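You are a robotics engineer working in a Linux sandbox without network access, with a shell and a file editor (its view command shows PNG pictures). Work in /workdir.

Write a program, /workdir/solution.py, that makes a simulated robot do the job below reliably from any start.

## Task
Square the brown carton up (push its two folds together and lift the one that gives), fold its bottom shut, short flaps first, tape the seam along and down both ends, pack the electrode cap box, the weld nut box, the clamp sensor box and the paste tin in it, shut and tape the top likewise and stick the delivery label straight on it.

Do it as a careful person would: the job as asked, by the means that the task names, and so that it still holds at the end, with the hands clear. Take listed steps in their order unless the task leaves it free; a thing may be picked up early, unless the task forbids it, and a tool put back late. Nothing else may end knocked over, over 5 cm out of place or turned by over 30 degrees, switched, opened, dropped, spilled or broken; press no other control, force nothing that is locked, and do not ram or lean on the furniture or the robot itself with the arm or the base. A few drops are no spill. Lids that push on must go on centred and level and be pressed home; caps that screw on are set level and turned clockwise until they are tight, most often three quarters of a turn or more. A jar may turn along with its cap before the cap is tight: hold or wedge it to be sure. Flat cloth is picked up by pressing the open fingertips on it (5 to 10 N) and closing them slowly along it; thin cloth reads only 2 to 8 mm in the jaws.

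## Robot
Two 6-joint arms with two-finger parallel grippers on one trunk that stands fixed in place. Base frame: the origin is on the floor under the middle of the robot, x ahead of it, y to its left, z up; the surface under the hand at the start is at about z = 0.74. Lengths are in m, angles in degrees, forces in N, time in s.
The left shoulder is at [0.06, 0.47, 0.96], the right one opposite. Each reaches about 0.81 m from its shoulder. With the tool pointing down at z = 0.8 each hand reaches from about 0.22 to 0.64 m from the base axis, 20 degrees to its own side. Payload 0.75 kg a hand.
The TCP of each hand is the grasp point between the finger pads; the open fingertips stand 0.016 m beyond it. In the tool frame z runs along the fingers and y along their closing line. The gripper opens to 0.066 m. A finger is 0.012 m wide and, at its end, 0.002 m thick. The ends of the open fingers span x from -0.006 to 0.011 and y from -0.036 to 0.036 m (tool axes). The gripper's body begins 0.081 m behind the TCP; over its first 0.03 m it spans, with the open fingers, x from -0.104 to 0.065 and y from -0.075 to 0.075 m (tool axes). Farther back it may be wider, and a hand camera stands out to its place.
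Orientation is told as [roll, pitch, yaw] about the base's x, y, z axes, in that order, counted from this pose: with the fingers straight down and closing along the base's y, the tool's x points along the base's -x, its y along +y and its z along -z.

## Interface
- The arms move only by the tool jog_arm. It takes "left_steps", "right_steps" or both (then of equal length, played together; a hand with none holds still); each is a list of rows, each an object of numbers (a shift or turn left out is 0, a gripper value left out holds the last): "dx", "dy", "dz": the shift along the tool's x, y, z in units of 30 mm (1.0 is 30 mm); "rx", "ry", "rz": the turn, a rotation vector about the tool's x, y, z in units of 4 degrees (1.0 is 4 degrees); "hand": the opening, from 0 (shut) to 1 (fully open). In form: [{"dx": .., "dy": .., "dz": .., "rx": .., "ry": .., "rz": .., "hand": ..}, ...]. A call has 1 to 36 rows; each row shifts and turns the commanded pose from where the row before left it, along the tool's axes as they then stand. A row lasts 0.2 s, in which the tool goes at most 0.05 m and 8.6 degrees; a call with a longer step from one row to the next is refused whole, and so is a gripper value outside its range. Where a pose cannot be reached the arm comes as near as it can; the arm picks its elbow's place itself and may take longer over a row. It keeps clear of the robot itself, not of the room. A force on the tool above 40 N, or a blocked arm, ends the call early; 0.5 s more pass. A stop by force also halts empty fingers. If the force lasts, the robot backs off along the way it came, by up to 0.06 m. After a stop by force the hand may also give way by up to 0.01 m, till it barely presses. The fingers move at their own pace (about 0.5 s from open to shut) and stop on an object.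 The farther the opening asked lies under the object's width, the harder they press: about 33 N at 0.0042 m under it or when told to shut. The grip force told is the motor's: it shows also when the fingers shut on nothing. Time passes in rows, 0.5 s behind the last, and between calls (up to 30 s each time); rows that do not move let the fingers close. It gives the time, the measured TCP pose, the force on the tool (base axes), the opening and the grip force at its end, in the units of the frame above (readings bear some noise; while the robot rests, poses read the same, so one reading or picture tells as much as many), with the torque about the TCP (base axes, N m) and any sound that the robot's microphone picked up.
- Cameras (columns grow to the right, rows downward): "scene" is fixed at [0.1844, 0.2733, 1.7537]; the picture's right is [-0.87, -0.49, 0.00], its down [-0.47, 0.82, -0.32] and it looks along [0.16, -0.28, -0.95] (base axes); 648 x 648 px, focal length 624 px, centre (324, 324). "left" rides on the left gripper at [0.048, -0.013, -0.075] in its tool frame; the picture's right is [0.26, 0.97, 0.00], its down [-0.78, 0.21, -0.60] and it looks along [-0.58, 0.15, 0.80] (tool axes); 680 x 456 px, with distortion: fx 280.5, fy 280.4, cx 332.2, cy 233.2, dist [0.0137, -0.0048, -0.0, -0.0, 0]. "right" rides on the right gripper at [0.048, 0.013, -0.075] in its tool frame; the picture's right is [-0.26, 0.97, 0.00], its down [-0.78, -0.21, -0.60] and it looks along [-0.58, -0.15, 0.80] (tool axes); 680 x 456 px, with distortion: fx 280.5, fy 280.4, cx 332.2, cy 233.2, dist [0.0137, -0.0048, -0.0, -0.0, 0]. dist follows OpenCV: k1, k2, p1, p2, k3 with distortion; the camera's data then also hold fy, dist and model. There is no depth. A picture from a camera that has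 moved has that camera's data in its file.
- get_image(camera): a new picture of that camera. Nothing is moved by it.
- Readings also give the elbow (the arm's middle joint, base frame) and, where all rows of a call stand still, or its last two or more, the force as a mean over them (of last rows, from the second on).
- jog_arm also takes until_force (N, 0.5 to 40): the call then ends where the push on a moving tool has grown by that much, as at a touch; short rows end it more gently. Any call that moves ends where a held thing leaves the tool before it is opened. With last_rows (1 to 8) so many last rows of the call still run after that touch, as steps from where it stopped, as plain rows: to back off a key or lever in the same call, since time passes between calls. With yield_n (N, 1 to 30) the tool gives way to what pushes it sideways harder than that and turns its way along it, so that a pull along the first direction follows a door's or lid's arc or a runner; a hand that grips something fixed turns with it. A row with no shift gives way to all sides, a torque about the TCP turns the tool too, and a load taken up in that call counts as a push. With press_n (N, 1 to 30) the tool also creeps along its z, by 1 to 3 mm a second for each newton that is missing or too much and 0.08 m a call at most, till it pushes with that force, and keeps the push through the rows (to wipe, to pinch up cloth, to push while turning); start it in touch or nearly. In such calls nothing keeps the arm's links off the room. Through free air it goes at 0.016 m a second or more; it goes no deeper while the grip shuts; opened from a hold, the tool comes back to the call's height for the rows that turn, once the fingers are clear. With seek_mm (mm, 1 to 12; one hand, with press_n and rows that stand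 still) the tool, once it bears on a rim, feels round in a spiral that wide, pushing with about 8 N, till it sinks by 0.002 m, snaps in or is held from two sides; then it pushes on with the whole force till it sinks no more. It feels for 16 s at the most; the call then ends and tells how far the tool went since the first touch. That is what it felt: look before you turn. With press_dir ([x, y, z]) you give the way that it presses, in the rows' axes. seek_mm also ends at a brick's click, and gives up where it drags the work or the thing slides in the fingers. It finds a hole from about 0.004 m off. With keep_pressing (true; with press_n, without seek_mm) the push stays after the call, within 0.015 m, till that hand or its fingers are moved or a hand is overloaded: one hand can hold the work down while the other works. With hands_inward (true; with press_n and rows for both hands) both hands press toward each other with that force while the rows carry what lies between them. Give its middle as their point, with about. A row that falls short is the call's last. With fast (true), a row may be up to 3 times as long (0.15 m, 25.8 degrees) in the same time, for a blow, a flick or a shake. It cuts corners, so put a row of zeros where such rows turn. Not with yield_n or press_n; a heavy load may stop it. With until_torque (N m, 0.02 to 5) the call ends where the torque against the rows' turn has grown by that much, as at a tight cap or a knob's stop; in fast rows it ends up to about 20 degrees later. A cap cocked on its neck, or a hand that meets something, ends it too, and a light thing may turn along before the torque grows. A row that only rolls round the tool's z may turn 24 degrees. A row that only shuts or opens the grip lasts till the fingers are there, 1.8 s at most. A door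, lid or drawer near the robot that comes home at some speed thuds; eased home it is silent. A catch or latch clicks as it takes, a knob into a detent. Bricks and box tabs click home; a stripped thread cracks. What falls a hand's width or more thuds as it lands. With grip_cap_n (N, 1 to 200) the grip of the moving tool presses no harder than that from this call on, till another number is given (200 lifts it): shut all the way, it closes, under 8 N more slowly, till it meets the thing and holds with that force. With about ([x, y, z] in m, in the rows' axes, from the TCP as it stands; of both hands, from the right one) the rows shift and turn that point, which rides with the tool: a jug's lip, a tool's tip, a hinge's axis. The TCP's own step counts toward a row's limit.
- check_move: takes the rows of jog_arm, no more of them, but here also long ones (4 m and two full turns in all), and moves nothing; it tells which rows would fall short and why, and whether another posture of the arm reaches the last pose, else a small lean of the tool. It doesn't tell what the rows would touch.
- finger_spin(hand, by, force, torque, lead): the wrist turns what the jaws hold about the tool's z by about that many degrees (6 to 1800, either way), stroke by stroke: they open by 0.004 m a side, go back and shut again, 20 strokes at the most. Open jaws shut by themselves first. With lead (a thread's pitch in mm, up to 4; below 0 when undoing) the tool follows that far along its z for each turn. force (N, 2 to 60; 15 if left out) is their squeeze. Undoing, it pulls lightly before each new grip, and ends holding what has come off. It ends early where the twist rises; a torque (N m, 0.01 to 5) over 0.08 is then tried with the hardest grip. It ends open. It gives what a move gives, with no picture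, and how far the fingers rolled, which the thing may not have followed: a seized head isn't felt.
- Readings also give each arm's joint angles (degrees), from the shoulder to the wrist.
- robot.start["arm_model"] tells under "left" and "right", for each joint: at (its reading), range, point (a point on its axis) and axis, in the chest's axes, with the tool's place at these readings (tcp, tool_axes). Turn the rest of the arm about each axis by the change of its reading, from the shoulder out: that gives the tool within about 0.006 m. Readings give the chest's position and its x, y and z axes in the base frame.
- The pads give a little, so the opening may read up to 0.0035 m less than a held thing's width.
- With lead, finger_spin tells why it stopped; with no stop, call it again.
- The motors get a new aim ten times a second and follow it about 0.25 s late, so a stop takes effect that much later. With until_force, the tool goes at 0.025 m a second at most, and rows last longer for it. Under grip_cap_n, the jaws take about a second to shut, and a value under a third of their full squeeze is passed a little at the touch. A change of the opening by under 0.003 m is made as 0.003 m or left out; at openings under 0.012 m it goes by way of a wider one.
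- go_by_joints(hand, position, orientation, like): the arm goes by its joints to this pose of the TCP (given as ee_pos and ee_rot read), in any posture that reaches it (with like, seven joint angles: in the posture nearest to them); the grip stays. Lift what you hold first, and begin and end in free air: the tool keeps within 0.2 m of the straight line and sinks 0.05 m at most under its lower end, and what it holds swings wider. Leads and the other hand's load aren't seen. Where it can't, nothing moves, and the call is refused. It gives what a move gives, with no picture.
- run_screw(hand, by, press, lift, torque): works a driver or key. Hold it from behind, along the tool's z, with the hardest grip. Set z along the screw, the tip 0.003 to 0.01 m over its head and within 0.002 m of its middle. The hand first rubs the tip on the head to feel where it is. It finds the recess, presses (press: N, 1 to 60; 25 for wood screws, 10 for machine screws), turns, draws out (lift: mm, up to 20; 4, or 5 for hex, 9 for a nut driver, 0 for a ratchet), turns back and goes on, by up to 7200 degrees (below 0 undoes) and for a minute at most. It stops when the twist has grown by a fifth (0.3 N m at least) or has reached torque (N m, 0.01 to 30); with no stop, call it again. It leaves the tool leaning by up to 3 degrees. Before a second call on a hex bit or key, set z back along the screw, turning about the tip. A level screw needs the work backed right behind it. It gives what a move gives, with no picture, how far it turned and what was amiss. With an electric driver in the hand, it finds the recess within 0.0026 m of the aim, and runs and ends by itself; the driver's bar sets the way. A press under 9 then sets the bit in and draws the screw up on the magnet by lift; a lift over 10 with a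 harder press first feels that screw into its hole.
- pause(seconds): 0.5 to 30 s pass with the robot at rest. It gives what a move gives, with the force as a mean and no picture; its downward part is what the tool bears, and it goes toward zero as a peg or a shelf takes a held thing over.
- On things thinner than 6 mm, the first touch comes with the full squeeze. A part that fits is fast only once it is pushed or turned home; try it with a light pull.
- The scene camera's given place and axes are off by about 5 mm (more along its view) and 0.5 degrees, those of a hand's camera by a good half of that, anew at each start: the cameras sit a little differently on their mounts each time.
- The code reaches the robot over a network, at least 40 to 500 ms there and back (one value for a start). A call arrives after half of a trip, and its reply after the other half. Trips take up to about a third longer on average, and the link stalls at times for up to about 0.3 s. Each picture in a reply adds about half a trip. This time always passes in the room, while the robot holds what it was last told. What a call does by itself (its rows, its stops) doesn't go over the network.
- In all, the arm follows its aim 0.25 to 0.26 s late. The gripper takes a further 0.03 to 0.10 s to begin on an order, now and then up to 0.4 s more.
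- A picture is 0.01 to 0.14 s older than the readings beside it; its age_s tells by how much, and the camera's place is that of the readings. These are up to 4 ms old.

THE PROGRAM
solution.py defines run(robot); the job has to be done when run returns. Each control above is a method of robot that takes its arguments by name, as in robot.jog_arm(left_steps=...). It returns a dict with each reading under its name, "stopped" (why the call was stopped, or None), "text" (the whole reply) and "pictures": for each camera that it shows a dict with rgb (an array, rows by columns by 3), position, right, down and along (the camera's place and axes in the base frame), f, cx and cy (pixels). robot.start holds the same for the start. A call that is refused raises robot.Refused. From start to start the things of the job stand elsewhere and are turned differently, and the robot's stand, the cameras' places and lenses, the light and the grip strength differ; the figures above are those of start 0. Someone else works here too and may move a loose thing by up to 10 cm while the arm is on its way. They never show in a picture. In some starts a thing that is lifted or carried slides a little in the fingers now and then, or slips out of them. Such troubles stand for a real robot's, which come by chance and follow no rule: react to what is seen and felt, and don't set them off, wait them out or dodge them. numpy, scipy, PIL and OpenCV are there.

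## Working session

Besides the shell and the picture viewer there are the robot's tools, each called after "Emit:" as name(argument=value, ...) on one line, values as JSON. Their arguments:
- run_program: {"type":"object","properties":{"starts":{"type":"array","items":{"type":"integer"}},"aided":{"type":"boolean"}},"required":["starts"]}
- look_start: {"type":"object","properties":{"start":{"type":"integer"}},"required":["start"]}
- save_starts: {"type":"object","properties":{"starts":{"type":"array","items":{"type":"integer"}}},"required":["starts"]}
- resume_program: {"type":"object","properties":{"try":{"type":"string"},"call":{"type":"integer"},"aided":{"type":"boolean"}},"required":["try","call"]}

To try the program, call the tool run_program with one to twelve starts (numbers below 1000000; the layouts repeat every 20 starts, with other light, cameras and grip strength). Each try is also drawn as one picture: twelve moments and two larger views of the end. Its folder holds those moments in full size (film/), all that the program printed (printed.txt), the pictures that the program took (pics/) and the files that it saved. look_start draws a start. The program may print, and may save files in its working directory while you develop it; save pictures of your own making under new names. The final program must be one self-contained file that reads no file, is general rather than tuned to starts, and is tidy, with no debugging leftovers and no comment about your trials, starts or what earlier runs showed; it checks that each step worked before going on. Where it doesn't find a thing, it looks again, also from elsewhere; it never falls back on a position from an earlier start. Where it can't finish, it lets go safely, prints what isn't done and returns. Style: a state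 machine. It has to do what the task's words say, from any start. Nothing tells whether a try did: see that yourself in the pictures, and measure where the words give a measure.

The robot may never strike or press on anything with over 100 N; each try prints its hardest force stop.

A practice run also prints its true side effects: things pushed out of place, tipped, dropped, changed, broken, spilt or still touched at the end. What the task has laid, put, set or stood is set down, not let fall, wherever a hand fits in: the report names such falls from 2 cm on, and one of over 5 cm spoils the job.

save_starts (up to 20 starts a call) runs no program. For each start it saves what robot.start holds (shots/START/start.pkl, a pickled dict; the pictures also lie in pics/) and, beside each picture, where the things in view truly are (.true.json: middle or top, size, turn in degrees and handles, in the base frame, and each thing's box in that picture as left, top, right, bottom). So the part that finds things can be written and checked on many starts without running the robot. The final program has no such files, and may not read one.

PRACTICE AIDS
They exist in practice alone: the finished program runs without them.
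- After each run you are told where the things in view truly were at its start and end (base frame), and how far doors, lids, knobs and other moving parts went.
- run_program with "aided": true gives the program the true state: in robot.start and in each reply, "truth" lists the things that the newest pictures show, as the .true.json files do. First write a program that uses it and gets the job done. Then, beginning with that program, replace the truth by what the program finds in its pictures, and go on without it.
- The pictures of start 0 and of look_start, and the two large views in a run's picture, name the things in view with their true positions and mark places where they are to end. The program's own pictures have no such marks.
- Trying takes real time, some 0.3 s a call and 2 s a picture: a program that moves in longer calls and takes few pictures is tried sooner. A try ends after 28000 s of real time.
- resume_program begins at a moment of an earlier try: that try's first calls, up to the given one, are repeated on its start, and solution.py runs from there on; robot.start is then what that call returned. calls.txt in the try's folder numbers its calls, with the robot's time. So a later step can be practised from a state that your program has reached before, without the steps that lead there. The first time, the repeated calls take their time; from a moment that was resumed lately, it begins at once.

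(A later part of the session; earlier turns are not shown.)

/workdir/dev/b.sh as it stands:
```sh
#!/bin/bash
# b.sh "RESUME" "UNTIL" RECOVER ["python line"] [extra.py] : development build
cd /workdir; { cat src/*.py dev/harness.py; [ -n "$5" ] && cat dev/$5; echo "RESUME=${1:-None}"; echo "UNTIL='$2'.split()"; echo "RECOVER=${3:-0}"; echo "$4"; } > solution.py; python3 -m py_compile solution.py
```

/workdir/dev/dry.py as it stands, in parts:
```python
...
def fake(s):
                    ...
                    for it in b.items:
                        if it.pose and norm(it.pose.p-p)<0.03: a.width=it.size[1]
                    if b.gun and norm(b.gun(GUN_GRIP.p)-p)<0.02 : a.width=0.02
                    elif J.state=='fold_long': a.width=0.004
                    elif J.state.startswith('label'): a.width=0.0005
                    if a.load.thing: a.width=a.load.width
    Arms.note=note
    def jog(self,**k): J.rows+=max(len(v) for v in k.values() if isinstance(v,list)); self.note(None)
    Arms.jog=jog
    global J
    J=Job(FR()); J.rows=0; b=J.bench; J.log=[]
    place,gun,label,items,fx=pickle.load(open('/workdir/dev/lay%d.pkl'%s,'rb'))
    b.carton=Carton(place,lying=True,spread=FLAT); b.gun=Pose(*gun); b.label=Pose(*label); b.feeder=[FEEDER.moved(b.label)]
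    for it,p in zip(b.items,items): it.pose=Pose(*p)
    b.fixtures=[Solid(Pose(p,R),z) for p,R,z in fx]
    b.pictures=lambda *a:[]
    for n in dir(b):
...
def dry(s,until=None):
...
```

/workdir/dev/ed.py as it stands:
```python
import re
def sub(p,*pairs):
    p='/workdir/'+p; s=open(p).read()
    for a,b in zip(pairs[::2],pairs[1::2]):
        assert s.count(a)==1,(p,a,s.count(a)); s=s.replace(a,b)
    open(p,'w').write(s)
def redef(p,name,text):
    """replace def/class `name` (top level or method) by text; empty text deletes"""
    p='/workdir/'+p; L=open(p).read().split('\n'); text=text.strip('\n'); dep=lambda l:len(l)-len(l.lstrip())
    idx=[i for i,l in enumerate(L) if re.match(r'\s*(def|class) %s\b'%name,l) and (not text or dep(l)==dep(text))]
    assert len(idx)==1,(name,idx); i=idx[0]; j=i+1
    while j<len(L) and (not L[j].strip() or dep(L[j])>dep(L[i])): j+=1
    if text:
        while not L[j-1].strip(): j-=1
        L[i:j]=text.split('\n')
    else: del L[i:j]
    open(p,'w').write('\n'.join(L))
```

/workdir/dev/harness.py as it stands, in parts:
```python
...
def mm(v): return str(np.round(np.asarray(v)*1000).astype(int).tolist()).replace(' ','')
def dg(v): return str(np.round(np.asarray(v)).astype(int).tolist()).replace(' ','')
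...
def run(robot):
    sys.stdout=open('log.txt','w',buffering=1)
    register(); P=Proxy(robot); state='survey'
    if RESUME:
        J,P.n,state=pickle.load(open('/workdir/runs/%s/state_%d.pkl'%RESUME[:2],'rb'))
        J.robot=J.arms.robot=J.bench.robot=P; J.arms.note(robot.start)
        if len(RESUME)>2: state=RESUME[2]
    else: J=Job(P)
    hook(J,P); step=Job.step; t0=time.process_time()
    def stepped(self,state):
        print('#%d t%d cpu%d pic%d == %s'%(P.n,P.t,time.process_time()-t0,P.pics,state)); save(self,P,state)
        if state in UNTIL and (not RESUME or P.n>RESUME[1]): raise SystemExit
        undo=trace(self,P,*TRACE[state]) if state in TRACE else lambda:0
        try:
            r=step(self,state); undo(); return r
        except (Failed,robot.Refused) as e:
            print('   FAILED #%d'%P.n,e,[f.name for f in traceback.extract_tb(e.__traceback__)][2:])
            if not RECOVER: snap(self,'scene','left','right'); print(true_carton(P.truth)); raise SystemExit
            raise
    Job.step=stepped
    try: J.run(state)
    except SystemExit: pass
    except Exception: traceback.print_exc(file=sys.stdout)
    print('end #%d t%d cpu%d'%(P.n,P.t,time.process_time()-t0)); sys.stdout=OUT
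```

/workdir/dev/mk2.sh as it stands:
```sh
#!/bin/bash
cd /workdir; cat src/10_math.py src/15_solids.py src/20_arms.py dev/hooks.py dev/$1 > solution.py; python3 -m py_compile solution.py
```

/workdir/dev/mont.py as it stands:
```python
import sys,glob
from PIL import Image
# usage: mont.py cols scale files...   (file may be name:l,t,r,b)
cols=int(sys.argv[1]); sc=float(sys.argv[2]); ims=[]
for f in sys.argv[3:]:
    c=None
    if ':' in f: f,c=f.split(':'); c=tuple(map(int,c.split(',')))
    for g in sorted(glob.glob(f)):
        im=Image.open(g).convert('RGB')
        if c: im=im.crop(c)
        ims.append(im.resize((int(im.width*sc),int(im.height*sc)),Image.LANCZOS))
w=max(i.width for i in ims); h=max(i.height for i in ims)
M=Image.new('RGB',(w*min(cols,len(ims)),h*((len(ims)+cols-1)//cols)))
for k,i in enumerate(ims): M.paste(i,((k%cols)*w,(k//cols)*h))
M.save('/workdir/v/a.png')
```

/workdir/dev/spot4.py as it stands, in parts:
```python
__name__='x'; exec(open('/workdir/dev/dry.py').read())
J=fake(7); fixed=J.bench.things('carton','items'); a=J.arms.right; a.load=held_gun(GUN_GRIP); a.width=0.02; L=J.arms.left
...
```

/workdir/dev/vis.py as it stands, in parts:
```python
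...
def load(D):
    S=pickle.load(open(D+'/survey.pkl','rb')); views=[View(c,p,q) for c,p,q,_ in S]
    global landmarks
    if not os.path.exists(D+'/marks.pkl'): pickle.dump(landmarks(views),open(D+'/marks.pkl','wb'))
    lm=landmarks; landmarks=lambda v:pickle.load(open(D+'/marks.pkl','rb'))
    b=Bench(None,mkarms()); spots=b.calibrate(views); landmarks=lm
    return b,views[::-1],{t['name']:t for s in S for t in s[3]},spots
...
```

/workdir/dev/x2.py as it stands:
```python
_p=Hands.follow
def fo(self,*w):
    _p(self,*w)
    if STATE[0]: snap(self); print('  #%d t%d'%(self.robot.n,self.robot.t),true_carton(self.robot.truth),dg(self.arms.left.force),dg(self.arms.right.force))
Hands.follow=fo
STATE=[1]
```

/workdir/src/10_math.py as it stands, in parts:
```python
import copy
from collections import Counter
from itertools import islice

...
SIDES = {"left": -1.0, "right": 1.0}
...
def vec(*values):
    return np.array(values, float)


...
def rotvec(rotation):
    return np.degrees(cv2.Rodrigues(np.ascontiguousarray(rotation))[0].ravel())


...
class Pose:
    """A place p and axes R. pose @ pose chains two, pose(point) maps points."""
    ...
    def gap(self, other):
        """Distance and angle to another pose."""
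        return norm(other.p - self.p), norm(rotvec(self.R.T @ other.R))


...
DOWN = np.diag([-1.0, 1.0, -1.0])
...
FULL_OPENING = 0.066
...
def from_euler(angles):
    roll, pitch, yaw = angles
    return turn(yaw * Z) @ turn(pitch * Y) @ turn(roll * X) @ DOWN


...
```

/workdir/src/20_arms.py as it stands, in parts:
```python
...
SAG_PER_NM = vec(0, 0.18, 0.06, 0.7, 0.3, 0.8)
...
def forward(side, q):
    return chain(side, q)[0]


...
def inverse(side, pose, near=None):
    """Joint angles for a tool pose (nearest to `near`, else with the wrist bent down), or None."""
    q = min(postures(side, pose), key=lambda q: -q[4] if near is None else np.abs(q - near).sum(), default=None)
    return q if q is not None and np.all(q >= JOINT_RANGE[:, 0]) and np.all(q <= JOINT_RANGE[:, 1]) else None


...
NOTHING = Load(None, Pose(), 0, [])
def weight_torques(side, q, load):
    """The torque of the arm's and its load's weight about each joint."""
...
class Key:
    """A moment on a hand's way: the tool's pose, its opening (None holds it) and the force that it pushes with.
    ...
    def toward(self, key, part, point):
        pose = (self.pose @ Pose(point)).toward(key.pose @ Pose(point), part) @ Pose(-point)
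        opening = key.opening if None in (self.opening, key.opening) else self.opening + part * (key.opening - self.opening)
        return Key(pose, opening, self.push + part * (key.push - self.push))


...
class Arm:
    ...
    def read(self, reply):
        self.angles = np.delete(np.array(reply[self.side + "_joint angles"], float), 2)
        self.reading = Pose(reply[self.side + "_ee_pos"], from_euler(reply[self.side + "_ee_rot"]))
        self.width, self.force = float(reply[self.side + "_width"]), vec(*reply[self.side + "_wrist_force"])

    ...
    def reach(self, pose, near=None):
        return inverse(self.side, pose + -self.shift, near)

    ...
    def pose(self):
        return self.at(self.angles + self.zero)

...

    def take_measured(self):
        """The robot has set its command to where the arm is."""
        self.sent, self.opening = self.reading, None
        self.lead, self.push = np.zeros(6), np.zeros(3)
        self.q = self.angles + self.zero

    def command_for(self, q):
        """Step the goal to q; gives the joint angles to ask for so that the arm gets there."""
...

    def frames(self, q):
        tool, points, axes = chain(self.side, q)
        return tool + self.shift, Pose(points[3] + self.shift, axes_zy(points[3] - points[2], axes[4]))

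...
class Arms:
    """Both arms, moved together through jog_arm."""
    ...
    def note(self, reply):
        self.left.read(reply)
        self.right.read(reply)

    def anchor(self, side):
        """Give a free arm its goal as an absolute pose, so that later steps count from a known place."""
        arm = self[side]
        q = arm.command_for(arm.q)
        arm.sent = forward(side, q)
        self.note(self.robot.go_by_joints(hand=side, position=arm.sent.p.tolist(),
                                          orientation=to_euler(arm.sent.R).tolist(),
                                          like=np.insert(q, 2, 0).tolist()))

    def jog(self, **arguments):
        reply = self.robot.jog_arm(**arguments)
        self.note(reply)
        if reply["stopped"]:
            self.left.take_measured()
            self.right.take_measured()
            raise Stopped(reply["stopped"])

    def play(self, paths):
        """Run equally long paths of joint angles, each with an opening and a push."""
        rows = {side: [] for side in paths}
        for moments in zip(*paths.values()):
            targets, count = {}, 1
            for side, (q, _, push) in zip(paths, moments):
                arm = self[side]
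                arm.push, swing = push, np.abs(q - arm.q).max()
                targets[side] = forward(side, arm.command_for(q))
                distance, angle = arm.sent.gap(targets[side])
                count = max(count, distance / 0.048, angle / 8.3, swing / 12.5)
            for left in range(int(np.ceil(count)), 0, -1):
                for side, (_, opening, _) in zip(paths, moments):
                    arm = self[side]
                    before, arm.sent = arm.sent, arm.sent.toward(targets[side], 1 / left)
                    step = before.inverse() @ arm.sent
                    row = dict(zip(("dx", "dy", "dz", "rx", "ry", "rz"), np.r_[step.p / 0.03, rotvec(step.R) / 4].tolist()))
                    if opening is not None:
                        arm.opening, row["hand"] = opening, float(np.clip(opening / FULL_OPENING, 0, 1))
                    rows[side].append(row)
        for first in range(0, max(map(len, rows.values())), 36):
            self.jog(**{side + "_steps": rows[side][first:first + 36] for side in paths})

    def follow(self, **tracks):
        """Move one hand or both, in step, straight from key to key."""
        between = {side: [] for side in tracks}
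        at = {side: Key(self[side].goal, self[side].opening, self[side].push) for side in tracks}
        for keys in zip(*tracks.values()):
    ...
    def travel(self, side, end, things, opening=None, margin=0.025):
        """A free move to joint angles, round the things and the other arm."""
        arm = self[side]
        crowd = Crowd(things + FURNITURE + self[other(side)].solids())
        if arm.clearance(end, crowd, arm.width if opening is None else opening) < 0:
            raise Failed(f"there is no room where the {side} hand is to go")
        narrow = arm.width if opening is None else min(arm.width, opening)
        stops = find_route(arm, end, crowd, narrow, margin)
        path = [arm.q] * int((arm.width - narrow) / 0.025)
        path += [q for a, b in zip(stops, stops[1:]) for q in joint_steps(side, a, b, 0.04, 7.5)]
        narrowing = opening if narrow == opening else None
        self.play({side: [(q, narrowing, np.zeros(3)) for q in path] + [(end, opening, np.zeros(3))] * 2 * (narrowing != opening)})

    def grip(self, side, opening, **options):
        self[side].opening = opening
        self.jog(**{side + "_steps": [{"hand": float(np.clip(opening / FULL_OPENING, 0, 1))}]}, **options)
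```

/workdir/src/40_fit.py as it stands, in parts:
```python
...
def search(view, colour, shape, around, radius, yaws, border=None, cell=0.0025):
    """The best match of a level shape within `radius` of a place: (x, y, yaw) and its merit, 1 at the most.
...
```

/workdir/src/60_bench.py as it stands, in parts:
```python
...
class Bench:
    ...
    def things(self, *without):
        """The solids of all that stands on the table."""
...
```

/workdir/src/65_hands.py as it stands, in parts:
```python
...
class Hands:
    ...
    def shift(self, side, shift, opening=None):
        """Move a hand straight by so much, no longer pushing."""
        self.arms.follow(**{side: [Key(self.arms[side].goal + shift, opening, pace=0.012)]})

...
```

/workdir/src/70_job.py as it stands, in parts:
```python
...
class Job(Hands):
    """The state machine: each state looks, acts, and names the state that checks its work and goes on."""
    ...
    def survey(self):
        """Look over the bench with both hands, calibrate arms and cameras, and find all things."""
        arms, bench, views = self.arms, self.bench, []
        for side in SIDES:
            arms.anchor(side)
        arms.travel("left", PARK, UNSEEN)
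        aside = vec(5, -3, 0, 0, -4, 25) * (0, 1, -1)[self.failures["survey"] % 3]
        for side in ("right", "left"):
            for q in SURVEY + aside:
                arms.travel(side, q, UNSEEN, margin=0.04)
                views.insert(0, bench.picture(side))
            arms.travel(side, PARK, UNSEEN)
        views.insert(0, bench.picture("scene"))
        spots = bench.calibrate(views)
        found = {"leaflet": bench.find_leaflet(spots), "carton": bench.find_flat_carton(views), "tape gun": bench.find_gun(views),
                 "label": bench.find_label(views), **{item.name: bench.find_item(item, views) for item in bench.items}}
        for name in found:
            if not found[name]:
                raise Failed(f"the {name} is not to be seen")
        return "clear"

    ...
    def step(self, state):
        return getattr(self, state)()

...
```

Emit:
resume_program(try="073_start7", call=93)

```text
start 7: the program ran to its end; ended at 272 s after 10 calls; force stops 0; side effects: none; picture: runs/077_start7/film.png
truly, at the start (base frame, m): brown carton middle [0.335, -0.165, 0.742], turned -90.0 degrees; electrode cap box middle [0.25, 0.025, 0.754], turned -2.0 degrees; brown carton inside top [0.29, -0.165, 0.828], turned -90.0 degrees; weld nut box middle [0.396, 0.162, 0.759], turned -178.0 degrees; clamp sensor box middle [0.402, 0.024, 0.757], turned 55.0 degrees; paste tin middle [0.276, 0.214, 0.758], turned 58.0 degrees; delivery label middle [0.5, 0.075, 0.815], turned -90.0 degrees; brown carton back top flap middle [0.429, -0.335, 0.752], turned to 0.0 degrees (shut 90.0, open 0.0); brown carton back wall middle [0.335, -0.335, 0.752], turned to 178.0 degrees (shut 90.0, open 0.0); leaflet middle [0.669,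 -0.27, 0.873], turned -90.0 degrees; brown carton front top flap middle [0.429, -0.165, 0.742], turned to 0.0 degrees (shut 90.0, open 0.0); brown carton left top flap middle [0.425, -0.13, 0.749], turned to 0.0 degrees (shut 90.0, open 0.0); brown carton left wall middle [0.335, -0.13, 0.749], turned to 2.0 degrees (shut 90.0, open 0.0); brown carton back bottom flap middle [0.241, -0.335, 0.752], turned to 0.0 degrees (shut 90.0, open 0.0); red tape gun middle [0.374, -0.566, 0.769], turned 10.0 degrees; brown carton front bottom flap middle [0.241, -0.165, 0.742], turned to 0.0 degrees (shut 90.0, open 0.0)
truly, at the end (base frame, m): brown carton middle [0.288, -0.195, 0.876], turned -77.0 degrees; electrode cap box middle [0.407, 0.243, 0.754], turned 0.0 degrees; brown carton inside top [0.372, -0.175, 0.921], turned -77.0 degrees; weld nut box middle [0.396, 0.162, 0.759], turned -178.0 degrees; clamp sensor box middle [0.285, 0.321, 0.757], turned 0.0 degrees; paste tin middle [0.276, 0.214, 0.758], turned 58.0 degrees; delivery label middle [0.5, 0.075, 0.815], turned -90.0 degrees; brown carton right wall middle [0.4, -0.295, 0.876], turned to 89.3 degrees (shut 90.0, open 0.0); brown carton left bottom flap middle [0.346, -0.058, 0.966], turned to 0.6 degrees (shut 90.0, open 0.0); brown carton right bottom flap middle [0.4, -0.295, 0.966], turned to 0.0 degrees (shut 90.0, open 0.0); brown carton left wall middle [0.345, -0.058, 0.876], turned to 89.3 degrees (shut 90.0, open 0.0); brown carton right top flap middle [0.4, -0.295, 0.787], turned to 0.0 degrees (shut 90.0, open 0.0); brown carton back wall middle [0.457, -0.158, 0.876], turned to 90.7 degrees (shut 90.0, open 0.0); brown carton back bottom flap middle [0.457, -0.158, 0.97], turned to 0.0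 degrees (shut 90.0, open 0.0); brown carton left top flap middle [0.345, -0.058, 0.787], turned to -0.0 degrees (shut 90.0, open 0.0); brown carton front bottom flap middle [0.288, -0.195, 0.97], turned to 0.2 degrees (shut 90.0, open 0.0)
truly, parts that move: brown carton back top flap turns from 90 (shut) to 0 (open) degrees: 0 at the start, 0 to 0 on the way, 0 at the end; brown carton back wall turns from 90 (shut) to 0 (open) degrees: 178 at the start, 90.7 to 178 on the way, 90.7 at the end; brown carton front top flap turns from 90 (shut) to 0 (open) degrees: 0 at the start, 0 to 0 on the way, 0 at the end; brown carton left top flap turns from 90 (shut) to 0 (open) degrees: 0 at the start, 0 to 0 on the way, -0 at the end; brown carton left wall turns from 90 (shut) to 0 (open) degrees: 2 at the start, 2 to 89.3 on the way, 89.3 at the end; brown carton back bottom flap turns from 90 (shut) to 0 (open) degrees: 0 at the start, 0 to 0 on the way, 0 at the end; brown carton front bottom flap turns from 90 (shut) to 0 (open) degrees: 0 at the start, 0 to 0.2 on the way, 0.2 at the end; brown carton right wall turns from 90 (shut) to 0 (open) degrees: 89.3 at the start, 89.3 to 89.3 on the way, 89.3 at the end
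```

```bash
cd /workdir; cat runs/077*/log.txt
```

```text
#93 t0 cpu0 pic0 == exp
before ['[0,1,-3]', '[0,1,-3]']
   STOP #99 t265 stopped in row 1 (right hand): the force on the tool changed by as much as was asked; the commanded pose now lies on the row's line, as far along as the tool got F [-2,2,0] [-2,-1,2]
stopped in row 1 (right hand): the force on the tool changed by as much as was asked; the commanded pose now lies on the row's line, as far along as the tool got
kept sent ['[0,0,3]', '[0,0,4]']
end #103 t271 cpu0
```

```bash
cd /workdir; cat > dev/x4.py <<'EOF'
def exp(self):
    arms,P=self.arms,self.robot
    def err(s): 
        o=[]
        for d in (1,-1):
            self.shift(s,0.03*Z*d); o.append(mm(arms[s].reading.p-arms[s].sent.p)+dg(rotvec(arms[s].sent.R.T@arms[s].reading.R)))
        return o
    self.shift('left',vec(0,0.03,0.05))
    arms.travel('right',arms.right.reach(Pose((0.3,-0.4,0.82),DOWN)),self.bench.things(),0)
    print('before',err('left'),err('left'),err('right'))
    for both in (0,1):
        s=arms.left.sent; r0=arms.left.reading; g=arms.right.goal
        k={'left_steps':[{}]*30} if both else {}
        r=P.jog_arm(right_steps=[{'dz':0.2}]*30,**k); print(r['stopped']); arms.note(r)
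        print('left moved',mm(arms.left.reading.p-r0.p),'reading-sent',mm(r0.p-s.p))
        arms.right.take_measured(); arms.follow(right=[Key(g)])
        print('kept sent',err('left'),err('left'),'right',err('right'))
        arms.anchor('left'); arms.anchor('right'); print('anchored',err('left'),err('right'))
Job.exp=exp
EOF
dev/b.sh "('073_start7',93,'exp')" "" 0 "" x4.py
```

```text
(no output)
```

Emit:
resume_program(try="073_start7", call=93)

```text
start 7: the program ran to its end; ended at 316 s after 36 calls; force stops 2, the hardest at 58 N; side effects: none; picture: runs/078_start7/film.png
truly, at the start (base frame, m): brown carton middle [0.335, -0.165, 0.742], turned -90.0 degrees; electrode cap box middle [0.25, 0.025, 0.754], turned -2.0 degrees; brown carton inside top [0.29, -0.165, 0.828], turned -90.0 degrees; weld nut box middle [0.396, 0.162, 0.759], turned -178.0 degrees; clamp sensor box middle [0.402, 0.024, 0.757], turned 55.0 degrees; paste tin middle [0.276, 0.214, 0.758], turned 58.0 degrees; delivery label middle [0.5, 0.075, 0.815], turned -90.0 degrees; brown carton back top flap middle [0.429, -0.335, 0.752], turned to 0.0 degrees (shut 90.0, open 0.0); brown carton back wall middle [0.335, -0.335, 0.752], turned to 178.0 degrees (shut 90.0, open 0.0); leaflet middle [0.669, -0.27, 0.873], turned -90.0 degrees; brown carton front top flap middle [0.429, -0.165, 0.742], turned to 0.0 degrees (shut 90.0, open 0.0); brown carton left top flap middle [0.425, -0.13, 0.749], turned to 0.0 degrees (shut 90.0, open 0.0); brown carton left wall middle [0.335, -0.13, 0.749], turned to 2.0 degrees (shut 90.0, open 0.0); brown carton back bottom flap middle [0.241, -0.335, 0.752], turned to 0.0 degrees (shut 90.0, open 0.0); red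 tape gun middle [0.374, -0.566, 0.769], turned 10.0 degrees; brown carton front bottom flap middle [0.241, -0.165, 0.742], turned to 0.0 degrees (shut 90.0, open 0.0)
truly, at the end (base frame, m): brown carton middle [0.288, -0.195, 0.876], turned -77.0 degrees; brown carton inside top [0.372, -0.175, 0.921], turned -77.0 degrees; weld nut box middle [0.396, 0.162, 0.759], turned -178.0 degrees; clamp sensor box middle [0.285, 0.321, 0.757], turned 0.0 degrees; paste tin middle [0.276, 0.214, 0.758], turned 58.0 degrees; delivery label middle [0.5, 0.075, 0.815], turned -90.0 degrees; brown carton left bottom flap middle [0.346, -0.058, 0.966], turned to 0.6 degrees (shut 90.0, open 0.0); brown carton left wall middle [0.345, -0.058, 0.876], turned to 89.3 degrees (shut 90.0, open 0.0); brown carton right top flap middle [0.4, -0.295, 0.787], turned to 0.0 degrees (shut 90.0, open 0.0); brown carton right wall middle [0.4, -0.295, 0.876], turned to 89.3 degrees (shut 90.0, open 0.0); brown carton left top flap middle [0.345, -0.058, 0.787], turned to -0.0 degrees (shut 90.0, open 0.0); red tape gun middle [0.374, -0.566, 0.769], turned 10.0 degrees; brown carton back bottom flap middle [0.457, -0.158, 0.97], turned to 0.0 degrees (shut 90.0, open 0.0); brown carton right bottom flap middle [0.4, -0.295, 0.966], turned to 0.0 degrees (shut 90.0, open 0.0); brown carton front top flap middle [0.288, -0.195, 0.783], turned to 0.1 degrees (shut 90.0, open 0.0); brown carton back wall middle [0.457, -0.158, 0.876], turned to 90.7 degrees (shut 90.0, open 0.0)
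truly, parts that move: brown carton back top flap turns from 90 (shut) to 0 (open) degrees: 0 at the start, 0 to 0 on the way, 0 at the end; brown carton back wall turns from 90 (shut) to 0 (open) degrees: 178 at the start, 90.7 to 178 on the way, 90.7 at the end; brown carton front top flap turns from 90 (shut) to 0 (open) degrees: 0 at the start, 0 to 0.1 on the way, 0.1 at the end; brown carton left top flap turns from 90 (shut) to 0 (open) degrees: 0 at the start, 0 to 0 on the way, -0 at the end; brown carton left wall turns from 90 (shut) to 0 (open) degrees: 2 at the start, 2 to 89.3 on the way, 89.3 at the end; brown carton back bottom flap turns from 90 (shut) to 0 (open) degrees: 0 at the start, 0 to 0 on the way, 0 at the end; brown carton front bottom flap turns from 90 (shut) to 0 (open) degrees: 0 at the start, 0 to 0.2 on the way, 0.2 at the end; brown carton right wall turns from 90 (shut) to 0 (open) degrees: 89.3 at the start, 89.3 to 89.3 on the way, 89.3 at the end
```

```bash
cd /workdir; cat runs/078*/log.txt
```

```text
#93 t0 cpu0 pic0 == exp
before ['[-1,2,-23][3,0,-1]', '[-1,1,-3][1,0,0]'] ['[-1,2,-23][3,0,-1]', '[-1,1,-3][1,0,0]'] ['[-5,-3,-7][0,2,0]', '[1,-2,1][0,0,0]']
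   STOP #102 t275 stopped in row 14 (right hand): the force on the tool passed its limit at 53 N (the readings are from after the stop); the commanded pose is now the measured one F [-1,1,-1] [0,0,3]
stopped in row 14 (right hand): the force on the tool passed its limit at 53 N (the readings are from after the stop); the commanded pose is now the measured one
left moved [-1,1,-1] reading-sent [-1,1,-4]
kept sent ['[-1,2,-18][2,0,0]', '[-1,1,3][0,0,1]'] ['[-2,2,-17][2,0,0]', '[-1,1,2][0,0,1]'] right ['[-4,-1,-5][0,1,0]', '[2,1,2][0,-1,0]']
anchored ['[-1,3,-23][2,0,-1]', '[0,1,-3][1,0,0]'] ['[-7,-2,-7][1,1,0]', '[0,0,0][0,0,0]']
   STOP #116 t297 stopped in row 14 (right hand): the force on the tool passed its limit at 58 N (the readings are from after the stop); the commanded pose is now the measured one F [-1,2,-1] [1,1,4]
stopped in row 14 (right hand): the force on the tool passed its limit at 58 N (the readings are from after the stop); the commanded pose is now the measured one
left moved [-1,0,-1] reading-sent [0,1,-4]
kept sent ['[-1,2,-18][2,0,-1]', '[0,1,2][0,0,0]'] ['[0,3,-17][2,0,-1]', '[0,0,2][0,0,0]'] right ['[-4,-1,-6][0,1,0]', '[2,0,2][0,0,0]']
anchored ['[-2,2,-23][2,0,-1]', '[-1,1,-3][1,0,0]'] ['[-6,-2,-7][1,2,0]', '[0,0,0][0,0,0]']
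end #129 t315 cpu0
```

```bash
cd /workdir; cat > /tmp/e.py <<'EOF'
exec(open('/workdir/dev/ed.py').read())
redef('src/20_arms.py','take_measured','''
    def take_measured(self):
        """The robot has set its command so that the arm stays where it is; that command is only roughly known."""
        self.lead, self.push, self.opening, self.adrift = np.zeros(6), np.zeros(3), None, True
        self.q = self.angles + self.zero
        self.sent = forward(self.side, self.angles - 0.65 * SAG_PER_NM * weight_torques(self.side, self.q, NOTHING))
''')
sub('src/20_arms.py','''        arm.sent = forward(side, q)
        self.note(self.robot.go''','''        arm.sent, arm.adrift = forward(side, q), False
        self.note(self.robot.go''',
'''        self.reading = Pose(reply[self.side + "_ee_pos"], from_euler(reply[self.side + "_ee_rot"]))
''','',
'''(narrowing != opening)})
''','''(narrowing != opening)})
        if arm.adrift:
            self.anchor(side)
''')
redef('src/20_arms.py','play','''
    def play(self, paths):
        """Run equally long paths of joint angles, each with an opening and a push."""
        standing = {side: (self[side].q, self[side].opening, self[side].push) for side in SIDES}
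        rows, owners = {side: [] for side in paths}, []
        for index, moments in enumerate(zip(*paths.values())):
            targets, count = {}, 1
            for side, (q, _, push) in zip(paths, moments):
                arm = self[side]
                arm.push, swing = push, np.abs(q - arm.q).max()
                targets[side] = forward(side, arm.command_for(q))
                distance, angle = arm.sent.gap(targets[side])
                count = max(count, distance / 0.048, angle / 8.3, swing / 12.5)
            for left in range(int(np.ceil(count)), 0, -1):
                owners.append(index)
                for side, (_, opening, _) in zip(paths, moments):
                    rows[side].append(self[side].row_to(self[side].sent.toward(targets[side], 1 / left), opening))
        for first in range(0, len(owners), 36):
            try:
                self.jog(**{side + "_steps": rows[side][first:first + 36] for side in paths})
            except Stopped as stop:
                brushed = re.search(r"row (\\d+) \\((left|right) hand\\): the held thing left", str(stop))
                if not brushed or self[brushed[2]].load is not NOTHING:
                    raise
                index = owners[min(first + int(brushed[1]), len(owners)) - 1]
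                return self.play({side: paths.get(side, [standing[side]] * (owners[-1] + 1))[index:] for side in SIDES})
''')
sub('src/20_arms.py','''    def frames(self, q):''','''    def row_to(self, pose, opening):
        """The row of jog_arm that takes the command on to this pose."""
        step, self.sent = self.sent.inverse() @ pose, pose
        row = dict(zip(("dx", "dy", "dz", "rx", "ry", "rz"), np.r_[step.p / 0.03, rotvec(step.R) / 4].tolist()))
        if opening is not None:
            self.opening, row["hand"] = opening, float(np.clip(opening / FULL_OPENING, 0, 1))
        return row

    def frames(self, q):''')
sub('src/10_math.py','import copy\n','import copy\nimport re\n')
sub('src/70_job.py','''        for side in SIDES:
            arms.anchor(side)
''','')
sub('dev/harness.py','''J.arms.note(robot.start)''','''J.arms.note(robot.start)
        for s in SIDES: J.arms[s].__dict__.setdefault('adrift',False)''')
sub('dev/dry.py','''    Arms.jog=jog''','''    Arms.jog=jog; Arms.anchor=lambda *a:0''')
EOF
python3 /tmp/e.py; grep -n "reading\|from_euler" src/*.py | head;  dev/b.sh "('073_start7',93)" "turn_over" 0 "" x2.py
```

```text
src/10_math.py:123:def from_euler(angles):
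src/50_ways.py:25:            R = from_euler((np.interp(angle, (60, 90), (-30, -42)), pitch, -10 * (pitch < 0)))
src/50_ways.py:27:            point, R, down = upper - (0, 0.005 + gap, 0.01), from_euler((10 - 0.15 * angle, pitch, 0)), 0
src/50_ways.py:44:        return Key(underside @ tool_at(fold, from_euler((-30, pitch, 0)), vec(0.0025, 0.005, 0.0013)), 0, -press * underside.R @ radial, 0.008)
```

Emit:
resume_program(try="073_start7", call=93, aided=true)

```text
start 7: the program ran to its end; ended at 406 s after 67 calls; force stops 0; side effects: none; picture: runs/079_start7/film.png
truly, at the start (base frame, m): brown carton middle [0.335, -0.165, 0.742], turned -90.0 degrees; electrode cap box middle [0.25, 0.025, 0.754], turned -2.0 degrees; brown carton inside top [0.29, -0.165, 0.828], turned -90.0 degrees; weld nut box middle [0.396, 0.162, 0.759], turned -178.0 degrees; clamp sensor box middle [0.402, 0.024, 0.757], turned 55.0 degrees; paste tin middle [0.276, 0.214, 0.758], turned 58.0 degrees; delivery label middle [0.5, 0.075, 0.815], turned -90.0 degrees; brown carton back top flap middle [0.429, -0.335, 0.752], turned to 0.0 degrees (shut 90.0, open 0.0); brown carton back wall middle [0.335, -0.335, 0.752], turned to 178.0 degrees (shut 90.0, open 0.0); leaflet middle [0.669, -0.27, 0.873], turned -90.0 degrees; brown carton front top flap middle [0.429, -0.165, 0.742], turned to 0.0 degrees (shut 90.0, open 0.0); brown carton left top flap middle [0.425, -0.13, 0.749], turned to 0.0 degrees (shut 90.0, open 0.0); brown carton left wall middle [0.335, -0.13, 0.749], turned to 2.0 degrees (shut 90.0, open 0.0); brown carton back bottom flap middle [0.241, -0.335, 0.752], turned to 0.0 degrees (shut 90.0, open 0.0); red tape gun middle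 [0.374, -0.566, 0.769], turned 10.0 degrees; brown carton front bottom flap middle [0.241, -0.165, 0.742], turned to 0.0 degrees (shut 90.0, open 0.0)
truly, at the end (base frame, m): brown carton middle [0.255, -0.062, 0.876], turned -77.0 degrees; electrode cap box middle [0.407, 0.243, 0.754], turned 0.0 degrees; brown carton inside top [0.339, -0.043, 0.921], turned -77.0 degrees; weld nut box middle [0.396, 0.162, 0.759], turned -178.0 degrees; clamp sensor box middle [0.285, 0.321, 0.757], turned 0.0 degrees; paste tin middle [0.276, 0.214, 0.758], turned 58.0 degrees; delivery label middle [0.5, 0.075, 0.815], turned -90.0 degrees; brown carton back bottom flap middle [0.391, -0.03, 0.955], turned to 50.6 degrees (shut 90.0, open 0.0); brown carton right bottom flap middle [0.357, -0.119, 0.925], turned to 87.2 degrees (shut 90.0, open 0.0); brown carton back wall middle [0.424, -0.022, 0.876], turned to 89.9 degrees (shut 90.0, open 0.0); brown carton front bottom flap middle [0.285, -0.055, 0.957], turned to 45.9 degrees (shut 90.0, open 0.0); brown carton left bottom flap middle [0.322, 0.034, 0.925], turned to 87.5 degrees (shut 90.0, open 0.0); brown carton right wall middle [0.367, -0.161, 0.876], turned to 90.1 degrees (shut 90.0, open 0.0); brown carton back top flap middle [0.424, -0.022, 0.783], turned to -0.1 degrees (shut 90.0, open 0.0); brown carton right top flap middle [0.367, -0.161, 0.787], turned to 0.1 degrees (shut 90.0, open 0.0); brown carton front top flap middle [0.256, -0.062, 0.783], turned to 1.6 degrees (shut 90.0, open 0.0)
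truly, parts that move: brown carton back top flap turns from 90 (shut) to 0 (open) degrees: 0 at the start, -0.9 to 1.8 on the way, -0.1 at the end; brown carton back wall turns from 90 (shut) to 0 (open) degrees: 178 at the start, 89.9 to 178 on the way, 89.9 at the end; brown carton front top flap turns from 90 (shut) to 0 (open) degrees: 0 at the start, -2.4 to 1.9 on the way, 1.6 at the end; brown carton left top flap turns from 90 (shut) to 0 (open) degrees: 0 at the start, -0.1 to 0 on the way, -0.1 at the end; brown carton left wall turns from 90 (shut) to 0 (open) degrees: 2 at the start, 2 to 90.1 on the way, 90.1 at the end; brown carton back bottom flap turns from 90 (shut) to 0 (open) degrees: 0 at the start, 0 to 90.3 on the way, 50.6 at the end; brown carton front bottom flap turns from 90 (shut) to 0 (open) degrees: 0 at the start, 0 to 90.3 on the way, 45.9 at the end; brown carton right wall turns from 90 (shut) to 0 (open) degrees: 89.3 at the start, 87.7 to 90.1 on the way, 90.1 at the end
```

```bash
cd /workdir; cat runs/079*/log.txt
```

```text
#93 t0 cpu0 pic0 == fold_short
   #98 t264 carton ok (369,-176,12.6) sp90 [-1,12,3,3] | (372,-176,13.1) z876 sp89.3
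   #98 enter l 0.8 62 r 1.0 62
   #103 t274 carton ok (368,-178,12.5) sp90 [0,5,3,2] | (372,-176,13.1) z876 sp89.3
  #106 t286 (368,-176,14.2) z876 sp87.7 b[72,91,0,91] [2,-10,3] [-1,5,10]
  #108 t291 (365,-174,14.6) z876 sp87.8 b[75,88,0,95] [-2,0,6] [-9,2,-1]
   #111 t293 carton ok (362,-175,14.7) sp89 [82,88,3,93] | (365,-174,14.6) z876 sp87.8 b[75,88,0,95]
#111 t293 cpu1 pic10 == fold_long
   #111 enter r 1.0 20
   #114 t298 carton ok (360,-176,15.0) sp88 [84,86,2,93] | (365,-174,14.6) z876 sp87.8 b[75,88,0,95]
  #116 t302 (365,-174,14.6) z876 sp87.8 b[75,88,0,95] [-1,1,7] [16,-1,-2]
  #119 t308 (367,-174,14.8) z876 sp87.7 b[75,89,74,95] [0,0,7] [1,1,7]
  #121 t313 (367,-174,14.8) z876 sp87.8 b[43,89,74,89] [5,-11,-4] [0,1,5]
   #121 enter l 1.0 42
   #124 t317 carton ok (364,-175,15.6) sp88 [48,89,82,89] | (367,-174,14.8) z876 sp87.8 b[43,89,74,89]
  #126 t321 (368,-174,14.9) z876 sp87.7 b[70,89,76,89] [-2,0,15] [1,1,2]
  #128 t324 (368,-174,14.3) z877 sp87.7 b[74,90,78,89] [0,-3,12] [-2,2,-6]
  #130 t326 (368,-176,14.2) z876 sp87.7 b[90,90,90,90] [3,-4,27] [-2,2,-7]
   #133 t329 carton ok (363,-178,14.1) sp89 [91,89,91,90] | (368,-176,14.4) z876 sp87.8 b[90,90,90,90]
#133 t329 cpu4 pic22 == fetch_gun
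   #136 t337 gun ok (282,-599,10.3) 
   #136 enter r 1.0 0
   #139 t341 gun ok (283,-599,10.3) [[0.285, -0.599, 0.769]]
  #141 t345 (368,-175,14.5) z876 sp87.8 b[90,90,90,90] [1,-1,26] [3,-1,4]
#143 t350 cpu4 pic27 == tape
   #143 enter r 0.9 (-25,58)
   #147 t356 grip ok [-3,-1,0] [0.6 3.6 0.3]
   NOTE #148 t366 heard: rip
   NOTE #150 t372 heard: rip
   #150 enter l 1.0 (0.068,0.1,65,-30,-90)
  #153 t379 (344,-45,12.6) z876 sp90.0 b[51,90,90,90] [10,-8,21] [-4,-4,-5]
   NOTE #154 t387 heard: rip, snap
#156 t394 cpu4 pic31 == return_gun
   #156 enter r 1.0 0
   STOP #157 t404 stopped in row 36 (right hand): the held thing left the tool; the commanded pose is now the measured one F [0,0,0] [0,-1,0]
   NOTE #157 t404 heard: thud
   NOTE #157 t404 stopped in row 36 (right hand): the held thing left the tool; the commanded pose is now the measured one
   FAILED #157 stopped in row 36 (right hand): the held thing left the tool; the commanded pose is now the measured one ['return_gun', 'enter', 'enter', 'travel', 'play', 'jog']
(340,-42,13.1) z876 sp90.1 b[46,87,51,88]
end #160 t404 cpu5
```

```bash
cd /workdir; dev/b.sh "('079_start7',143)" "return_gun" 0 "TRACE={'tape':(1,('scene',))}"
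```

```text
(no output)
```

Emit:
resume_program(try="079_start7", call=143, aided=true)

```text
start 7: the program ran to its end; ended at 420 s after 53 calls; force stops 0; side effects: spares gun is still touched; picture: runs/080_start7/film.png
truly, at the start (base frame, m): brown carton middle [0.335, -0.165, 0.742], turned -90.0 degrees; electrode cap box middle [0.25, 0.025, 0.754], turned -2.0 degrees; brown carton inside top [0.29, -0.165, 0.828], turned -90.0 degrees; weld nut box middle [0.396, 0.162, 0.759], turned -178.0 degrees; clamp sensor box middle [0.402, 0.024, 0.757], turned 55.0 degrees; paste tin middle [0.276, 0.214, 0.758], turned 58.0 degrees; delivery label middle [0.5, 0.075, 0.815], turned -90.0 degrees; brown carton back top flap middle [0.429, -0.335, 0.752], turned to 0.0 degrees (shut 90.0, open 0.0); brown carton back wall middle [0.335, -0.335, 0.752], turned to 178.0 degrees (shut 90.0, open 0.0); leaflet middle [0.669, -0.27, 0.873], turned -90.0 degrees; brown carton front top flap middle [0.429, -0.165, 0.742], turned to 0.0 degrees (shut 90.0, open 0.0); brown carton left top flap middle [0.425, -0.13, 0.749], turned to 0.0 degrees (shut 90.0, open 0.0); brown carton left wall middle [0.335, -0.13, 0.749], turned to 2.0 degrees (shut 90.0, open 0.0); brown carton back bottom flap middle [0.241, -0.335, 0.752], turned to 0.0 degrees (shut 90.0, open 0.0); red tape gun middle [0.374, -0.566, 0.769], turned 10.0 degrees; brown carton front bottom flap middle [0.241, -0.165, 0.742], turned to 0.0 degrees (shut 90.0, open 0.0)
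truly, at the end (base frame, m): brown carton middle [0.25, -0.055, 0.876], turned -77.0 degrees; electrode cap box middle [0.407, 0.243, 0.754], turned 0.0 degrees; brown carton inside top [0.334, -0.035, 0.921], turned -77.0 degrees; weld nut box middle [0.396, 0.162, 0.759], turned -178.0 degrees; clamp sensor box middle [0.285, 0.321, 0.757], turned 0.0 degrees; paste tin middle [0.276, 0.214, 0.758], turned 58.0 degrees; delivery label middle [0.5, 0.075, 0.815], turned -90.0 degrees; brown carton back bottom flap middle [0.38, -0.029, 0.942], turned to 69.5 degrees (shut 90.0, open 0.0); red tape gun middle [0.337, -0.038, 1.112], turned 13.0 degrees; brown carton right bottom flap middle [0.354, -0.114, 0.924], turned to 89.2 degrees (shut 90.0, open 0.0); brown carton back wall middle [0.42, -0.02, 0.876], turned to 91.9 degrees (shut 90.0, open 0.0); brown carton front bottom flap middle [0.281, -0.047, 0.956], turned to 48.7 degrees (shut 90.0, open 0.0); brown carton left bottom flap middle [0.315, 0.039, 0.924], turned to 88.7 degrees (shut 90.0, open 0.0); brown carton right wall middle [0.363, -0.156, 0.876], turned to 88.1 degrees (shut 90.0, open 0.0); brown carton left wall middle [0.307, 0.081, 0.876], turned to 88.1 degrees (shut 90.0, open 0.0); brown carton right top flap middle [0.363, -0.156, 0.787], turned to 0.1 degrees (shut 90.0, open 0.0)
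truly, parts that move: brown carton back top flap turns from 90 (shut) to 0 (open) degrees: 0 at the start, 0 to 1.8 on the way, 0.2 at the end; brown carton back wall turns from 90 (shut) to 0 (open) degrees: 178 at the start, 90 to 178 on the way, 91.9 at the end; brown carton front top flap turns from 90 (shut) to 0 (open) degrees: 0 at the start, -2.5 to 1.6 on the way, 1.6 at the end; brown carton left top flap turns from 90 (shut) to 0 (open) degrees: 0 at the start, -0.1 to 0 on the way, -0.1 at the end; brown carton left wall turns from 90 (shut) to 0 (open) degrees: 2 at the start, 2 to 90 on the way, 88.1 at the end; brown carton back bottom flap turns from 90 (shut) to 0 (open) degrees: 0 at the start, 0 to 90.3 on the way, 69.5 at the end; brown carton front bottom flap turns from 90 (shut) to 0 (open) degrees: 0 at the start, 0 to 90.3 on the way, 48.7 at the end; brown carton right wall turns from 90 (shut) to 0 (open) degrees: 89.3 at the start, 87.7 to 90 on the way, 88.1 at the end
```

```bash
cd /workdir; cat runs/080*/log.txt; ls runs/080*/pics/*.png | wc -l; ls runs/080*/pics/*.png | head -5
```

```text
#143 t0 cpu0 pic0 == tape
   #143 enter r 0.9 (-25,58)
   #147 t356 grip ok [-3,-1,0] [0.6 3.4 0.3]
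     #149 k0 r[441,-443,1041] e[-1,0,-5] F[0,0,-14] w21.7 (368,-175,14.5) z876 sp87.8 b[90,90,90,90]
     #151 k1 r[434,-415,1033] e[0,-1,-3] F[1,0,3] w21.7 (368,-175,14.5) z876 sp87.8 b[90,90,90,90]
     #153 k2 r[433,-408,1033] e[-1,5,-3] F[4,-4,1] w21.7 (368,-175,14.5) z876 sp87.8 b[90,90,90,90]
     #155 k3 r[433,-404,1075] e[-1,10,-8] F[3,-3,-14] w21.7 (368,-175,14.5) z876 sp87.8 b[90,90,90,90]
     #157 k4 r[433,-407,1098] e[0,-2,-7] F[2,-3,-13] w21.7 (368,-175,14.5) z876 sp87.8 b[90,90,90,90]
     #159 k5 r[428,-386,1113] e[1,0,-8] F[2,-2,-13] w21.7 (368,-175,14.5) z876 sp87.8 b[90,90,90,90]
     #161 k6 r[423,-363,1123] e[1,-1,-8] F[2,1,-13] w21.7 (368,-175,14.5) z876 sp87.8 b[90,90,90,90]
   NOTE #162 t374 heard: rip
     #163 k7 r[418,-339,1114] e[3,-4,-17] F[-5,-9,-3] w21.7 (368,-175,14.5) z876 sp87.8 b[90,90,90,90]
     #165 k8 r[400,-246,1109] e[14,-24,-22] F[-2,-22,-8] w28.2 (370,-174,14.5) z877 sp87.9 b[90,90,90,90] t[-2,0,2,0]
   NOTE #166 t381 heard: rip
     #167 k0 l[338,-62,974] e[0,1,0] F[5,-8,-2] w65.8 (355,-75,15.8) z876 sp88.0 b[58,89,65,89]
   #167 enter l 1.0 (0.068,0.1,65,-30,-90)
     #170 k0 l[409,-49,968] e[1,1,1] F[-11,10,-1] w0.0 (344,-42,14.2) z876 sp89.9 b[52,87,52,87]
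     #172 k1 l[415,-49,948] e[6,1,9] F[2,1,8] w0.0 (338,-44,13.5) z876 sp89.9 b[52,88,62,88]
     #174 k2 l[411,-50,934] e[2,0,-5] F[7,-6,21] w0.0 (338,-44,13.5) z876 sp90.0 b[52,90,90,90]
     #176 k0 r[376,-129,1109] e[18,-20,-22] F[0,-20,-7] w26.3 (338,-43,13.6) z876 sp90.0 b[52,90,90,90]
     #178 k1 r[341,-47,1143] e[-1,-1,1] F[-2,-8,-2] w20.6 (336,-40,13.5) z876 sp87.7 b[52,90,90,90]
     #180 k2 r[326,12,1133] e[-1,-1,3] F[0,-12,-2] w20.6 (336,-40,13.5) z876 sp87.7 b[52,90,90,90]
     #182 k3 r[313,64,1105] e[-1,-1,6] F[-1,-14,0] w20.6 (336,-40,13.5) z876 sp87.7 b[52,90,90,90]
     #184 k4 r[325,85,1058] e[19,-14,7] F[-2,-17,2] w20.6 (336,-40,13.5) z876 sp87.7 b[52,90,90,90]
     #186 k5 r[324,86,1016] e[19,-13,12] F[0,6,9] w23.1 (336,-40,13.5) z876 sp87.7 b[54,90,90,90]
     #188 k6 r[310,94,1013] e[5,-5,8] F[0,-8,5] w23.6 (336,-40,13.5) z876 sp87.8 b[49,90,90,90]
     #190 k7 r[309,98,1057] e[4,-3,13] F[0,0,-3] w24.0 (336,-40,13.5) z876 sp87.8 b[49,90,90,90]
     #192 k8 r[316,63,1121] e[2,-3,8] F[2,19,0] w23.0 (336,-40,13.5) z876 sp87.8 b[49,90,90,90]
     #194 k9 r[336,-18,1170] e[2,-2,-4] F[3,17,-2] w20.4 (336,-40,13.5) z876 sp87.8 b[49,90,90,90]
     #196 k0 l[411,-48,978] e[2,2,-1] F[1,0,-6] w0.0 (335,-38,13.3) z876 sp88.1 b[49,89,70,89]
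#196 t419 cpu1 pic27 == return_gun
end #196 t419 cpu1
27
runs/080_start7/pics/181_scene.png
runs/080_start7/pics/182_left.png
runs/080_start7/pics/183_right.png
runs/080_start7/pics/185_scene.png
runs/080_start7/pics/187_scene.png
```

```bash
cd /workdir; p=runs/080_start7/pics; c=200,130,560,560; python3 dev/mont.py 4 1.0 $p/{189,191,195,199,201,203,206,210}_scene.png:$c; ls $p/*.png | tr '\n' ' ' | sed 's/runs.080_start7.pics.//g'
```

```text
181_scene.png 182_left.png 183_right.png 185_scene.png 187_scene.png 189_scene.png 191_scene.png 193_scene.png 195_scene.png 197_scene.png 199_scene.png 201_scene.png 203_scene.png 206_scene.png 208_scene.png 210_scene.png 212_scene.png 214_scene.png 216_scene.png 218_scene.png 220_scene.png 222_scene.png 224_scene.png 226_scene.png 228_scene.png 230_scene.png 232_scene.png 
```

View /workdir/v/a.png

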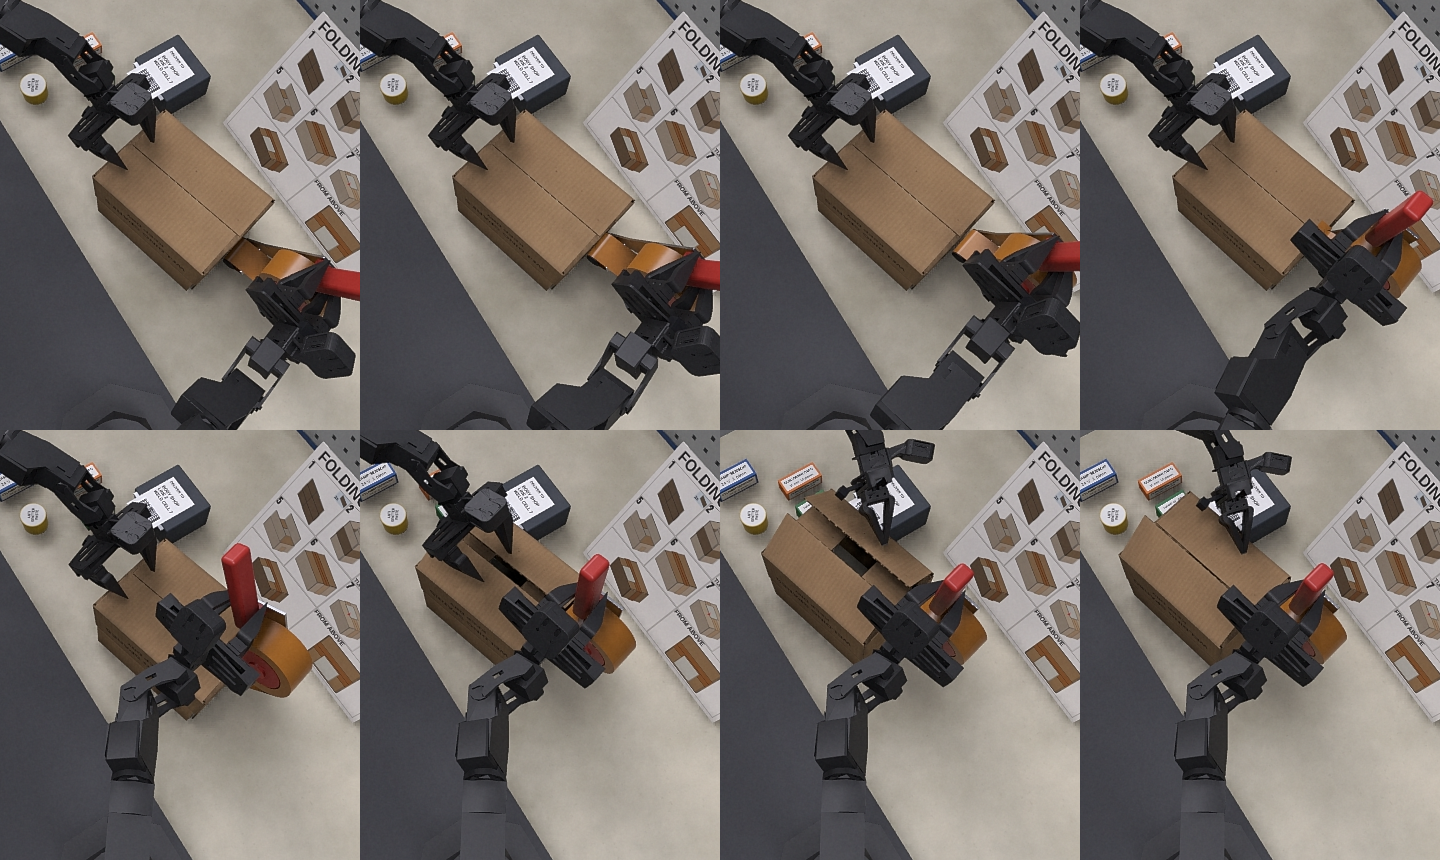

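```bash
cd /workdir; grep -l "snap" runs/0[2-5]*/printed.txt; grep -l -i "roller" dev/e*.py | tr '\n' ' '; ls -t dev/e*.py | head -12 | tr '\n' ' '; python3 - <<'EOF'
import json,glob
T=json.load(open(sorted(glob.glob('/workdir/shots/7/pics/*scene.true.json'))[0]))
for t in (T if isinstance(T,list) else T['things']):
    if 'gun' in t['name']: print(t)
EOF
```

```text
runs/050_start7/printed.txt
runs/053_start7/printed.txt
runs/054_start7/printed.txt
runs/055_start7/printed.txt
runs/057_start7/printed.txt
dev/e19.py dev/e20.py dev/ed.py dev/e29.py dev/e28.py dev/e27.py dev/e26.py dev/e25.py dev/e24.py dev/e23.py dev/e22.py dev/e21.py dev/e20.py dev/e19.py {'name': 'red tape gun', 'centre': [0.374, -0.566, 0.769], 'size': [0.307, 0.125, 0.058], 'yaw': 10.0, 'tilt': 0, 'foot_top_z': [0.74, 0.798], 'handles': [[0.285, -0.599, 0.769]], 'box': [445, 473, 591, 604]}
```

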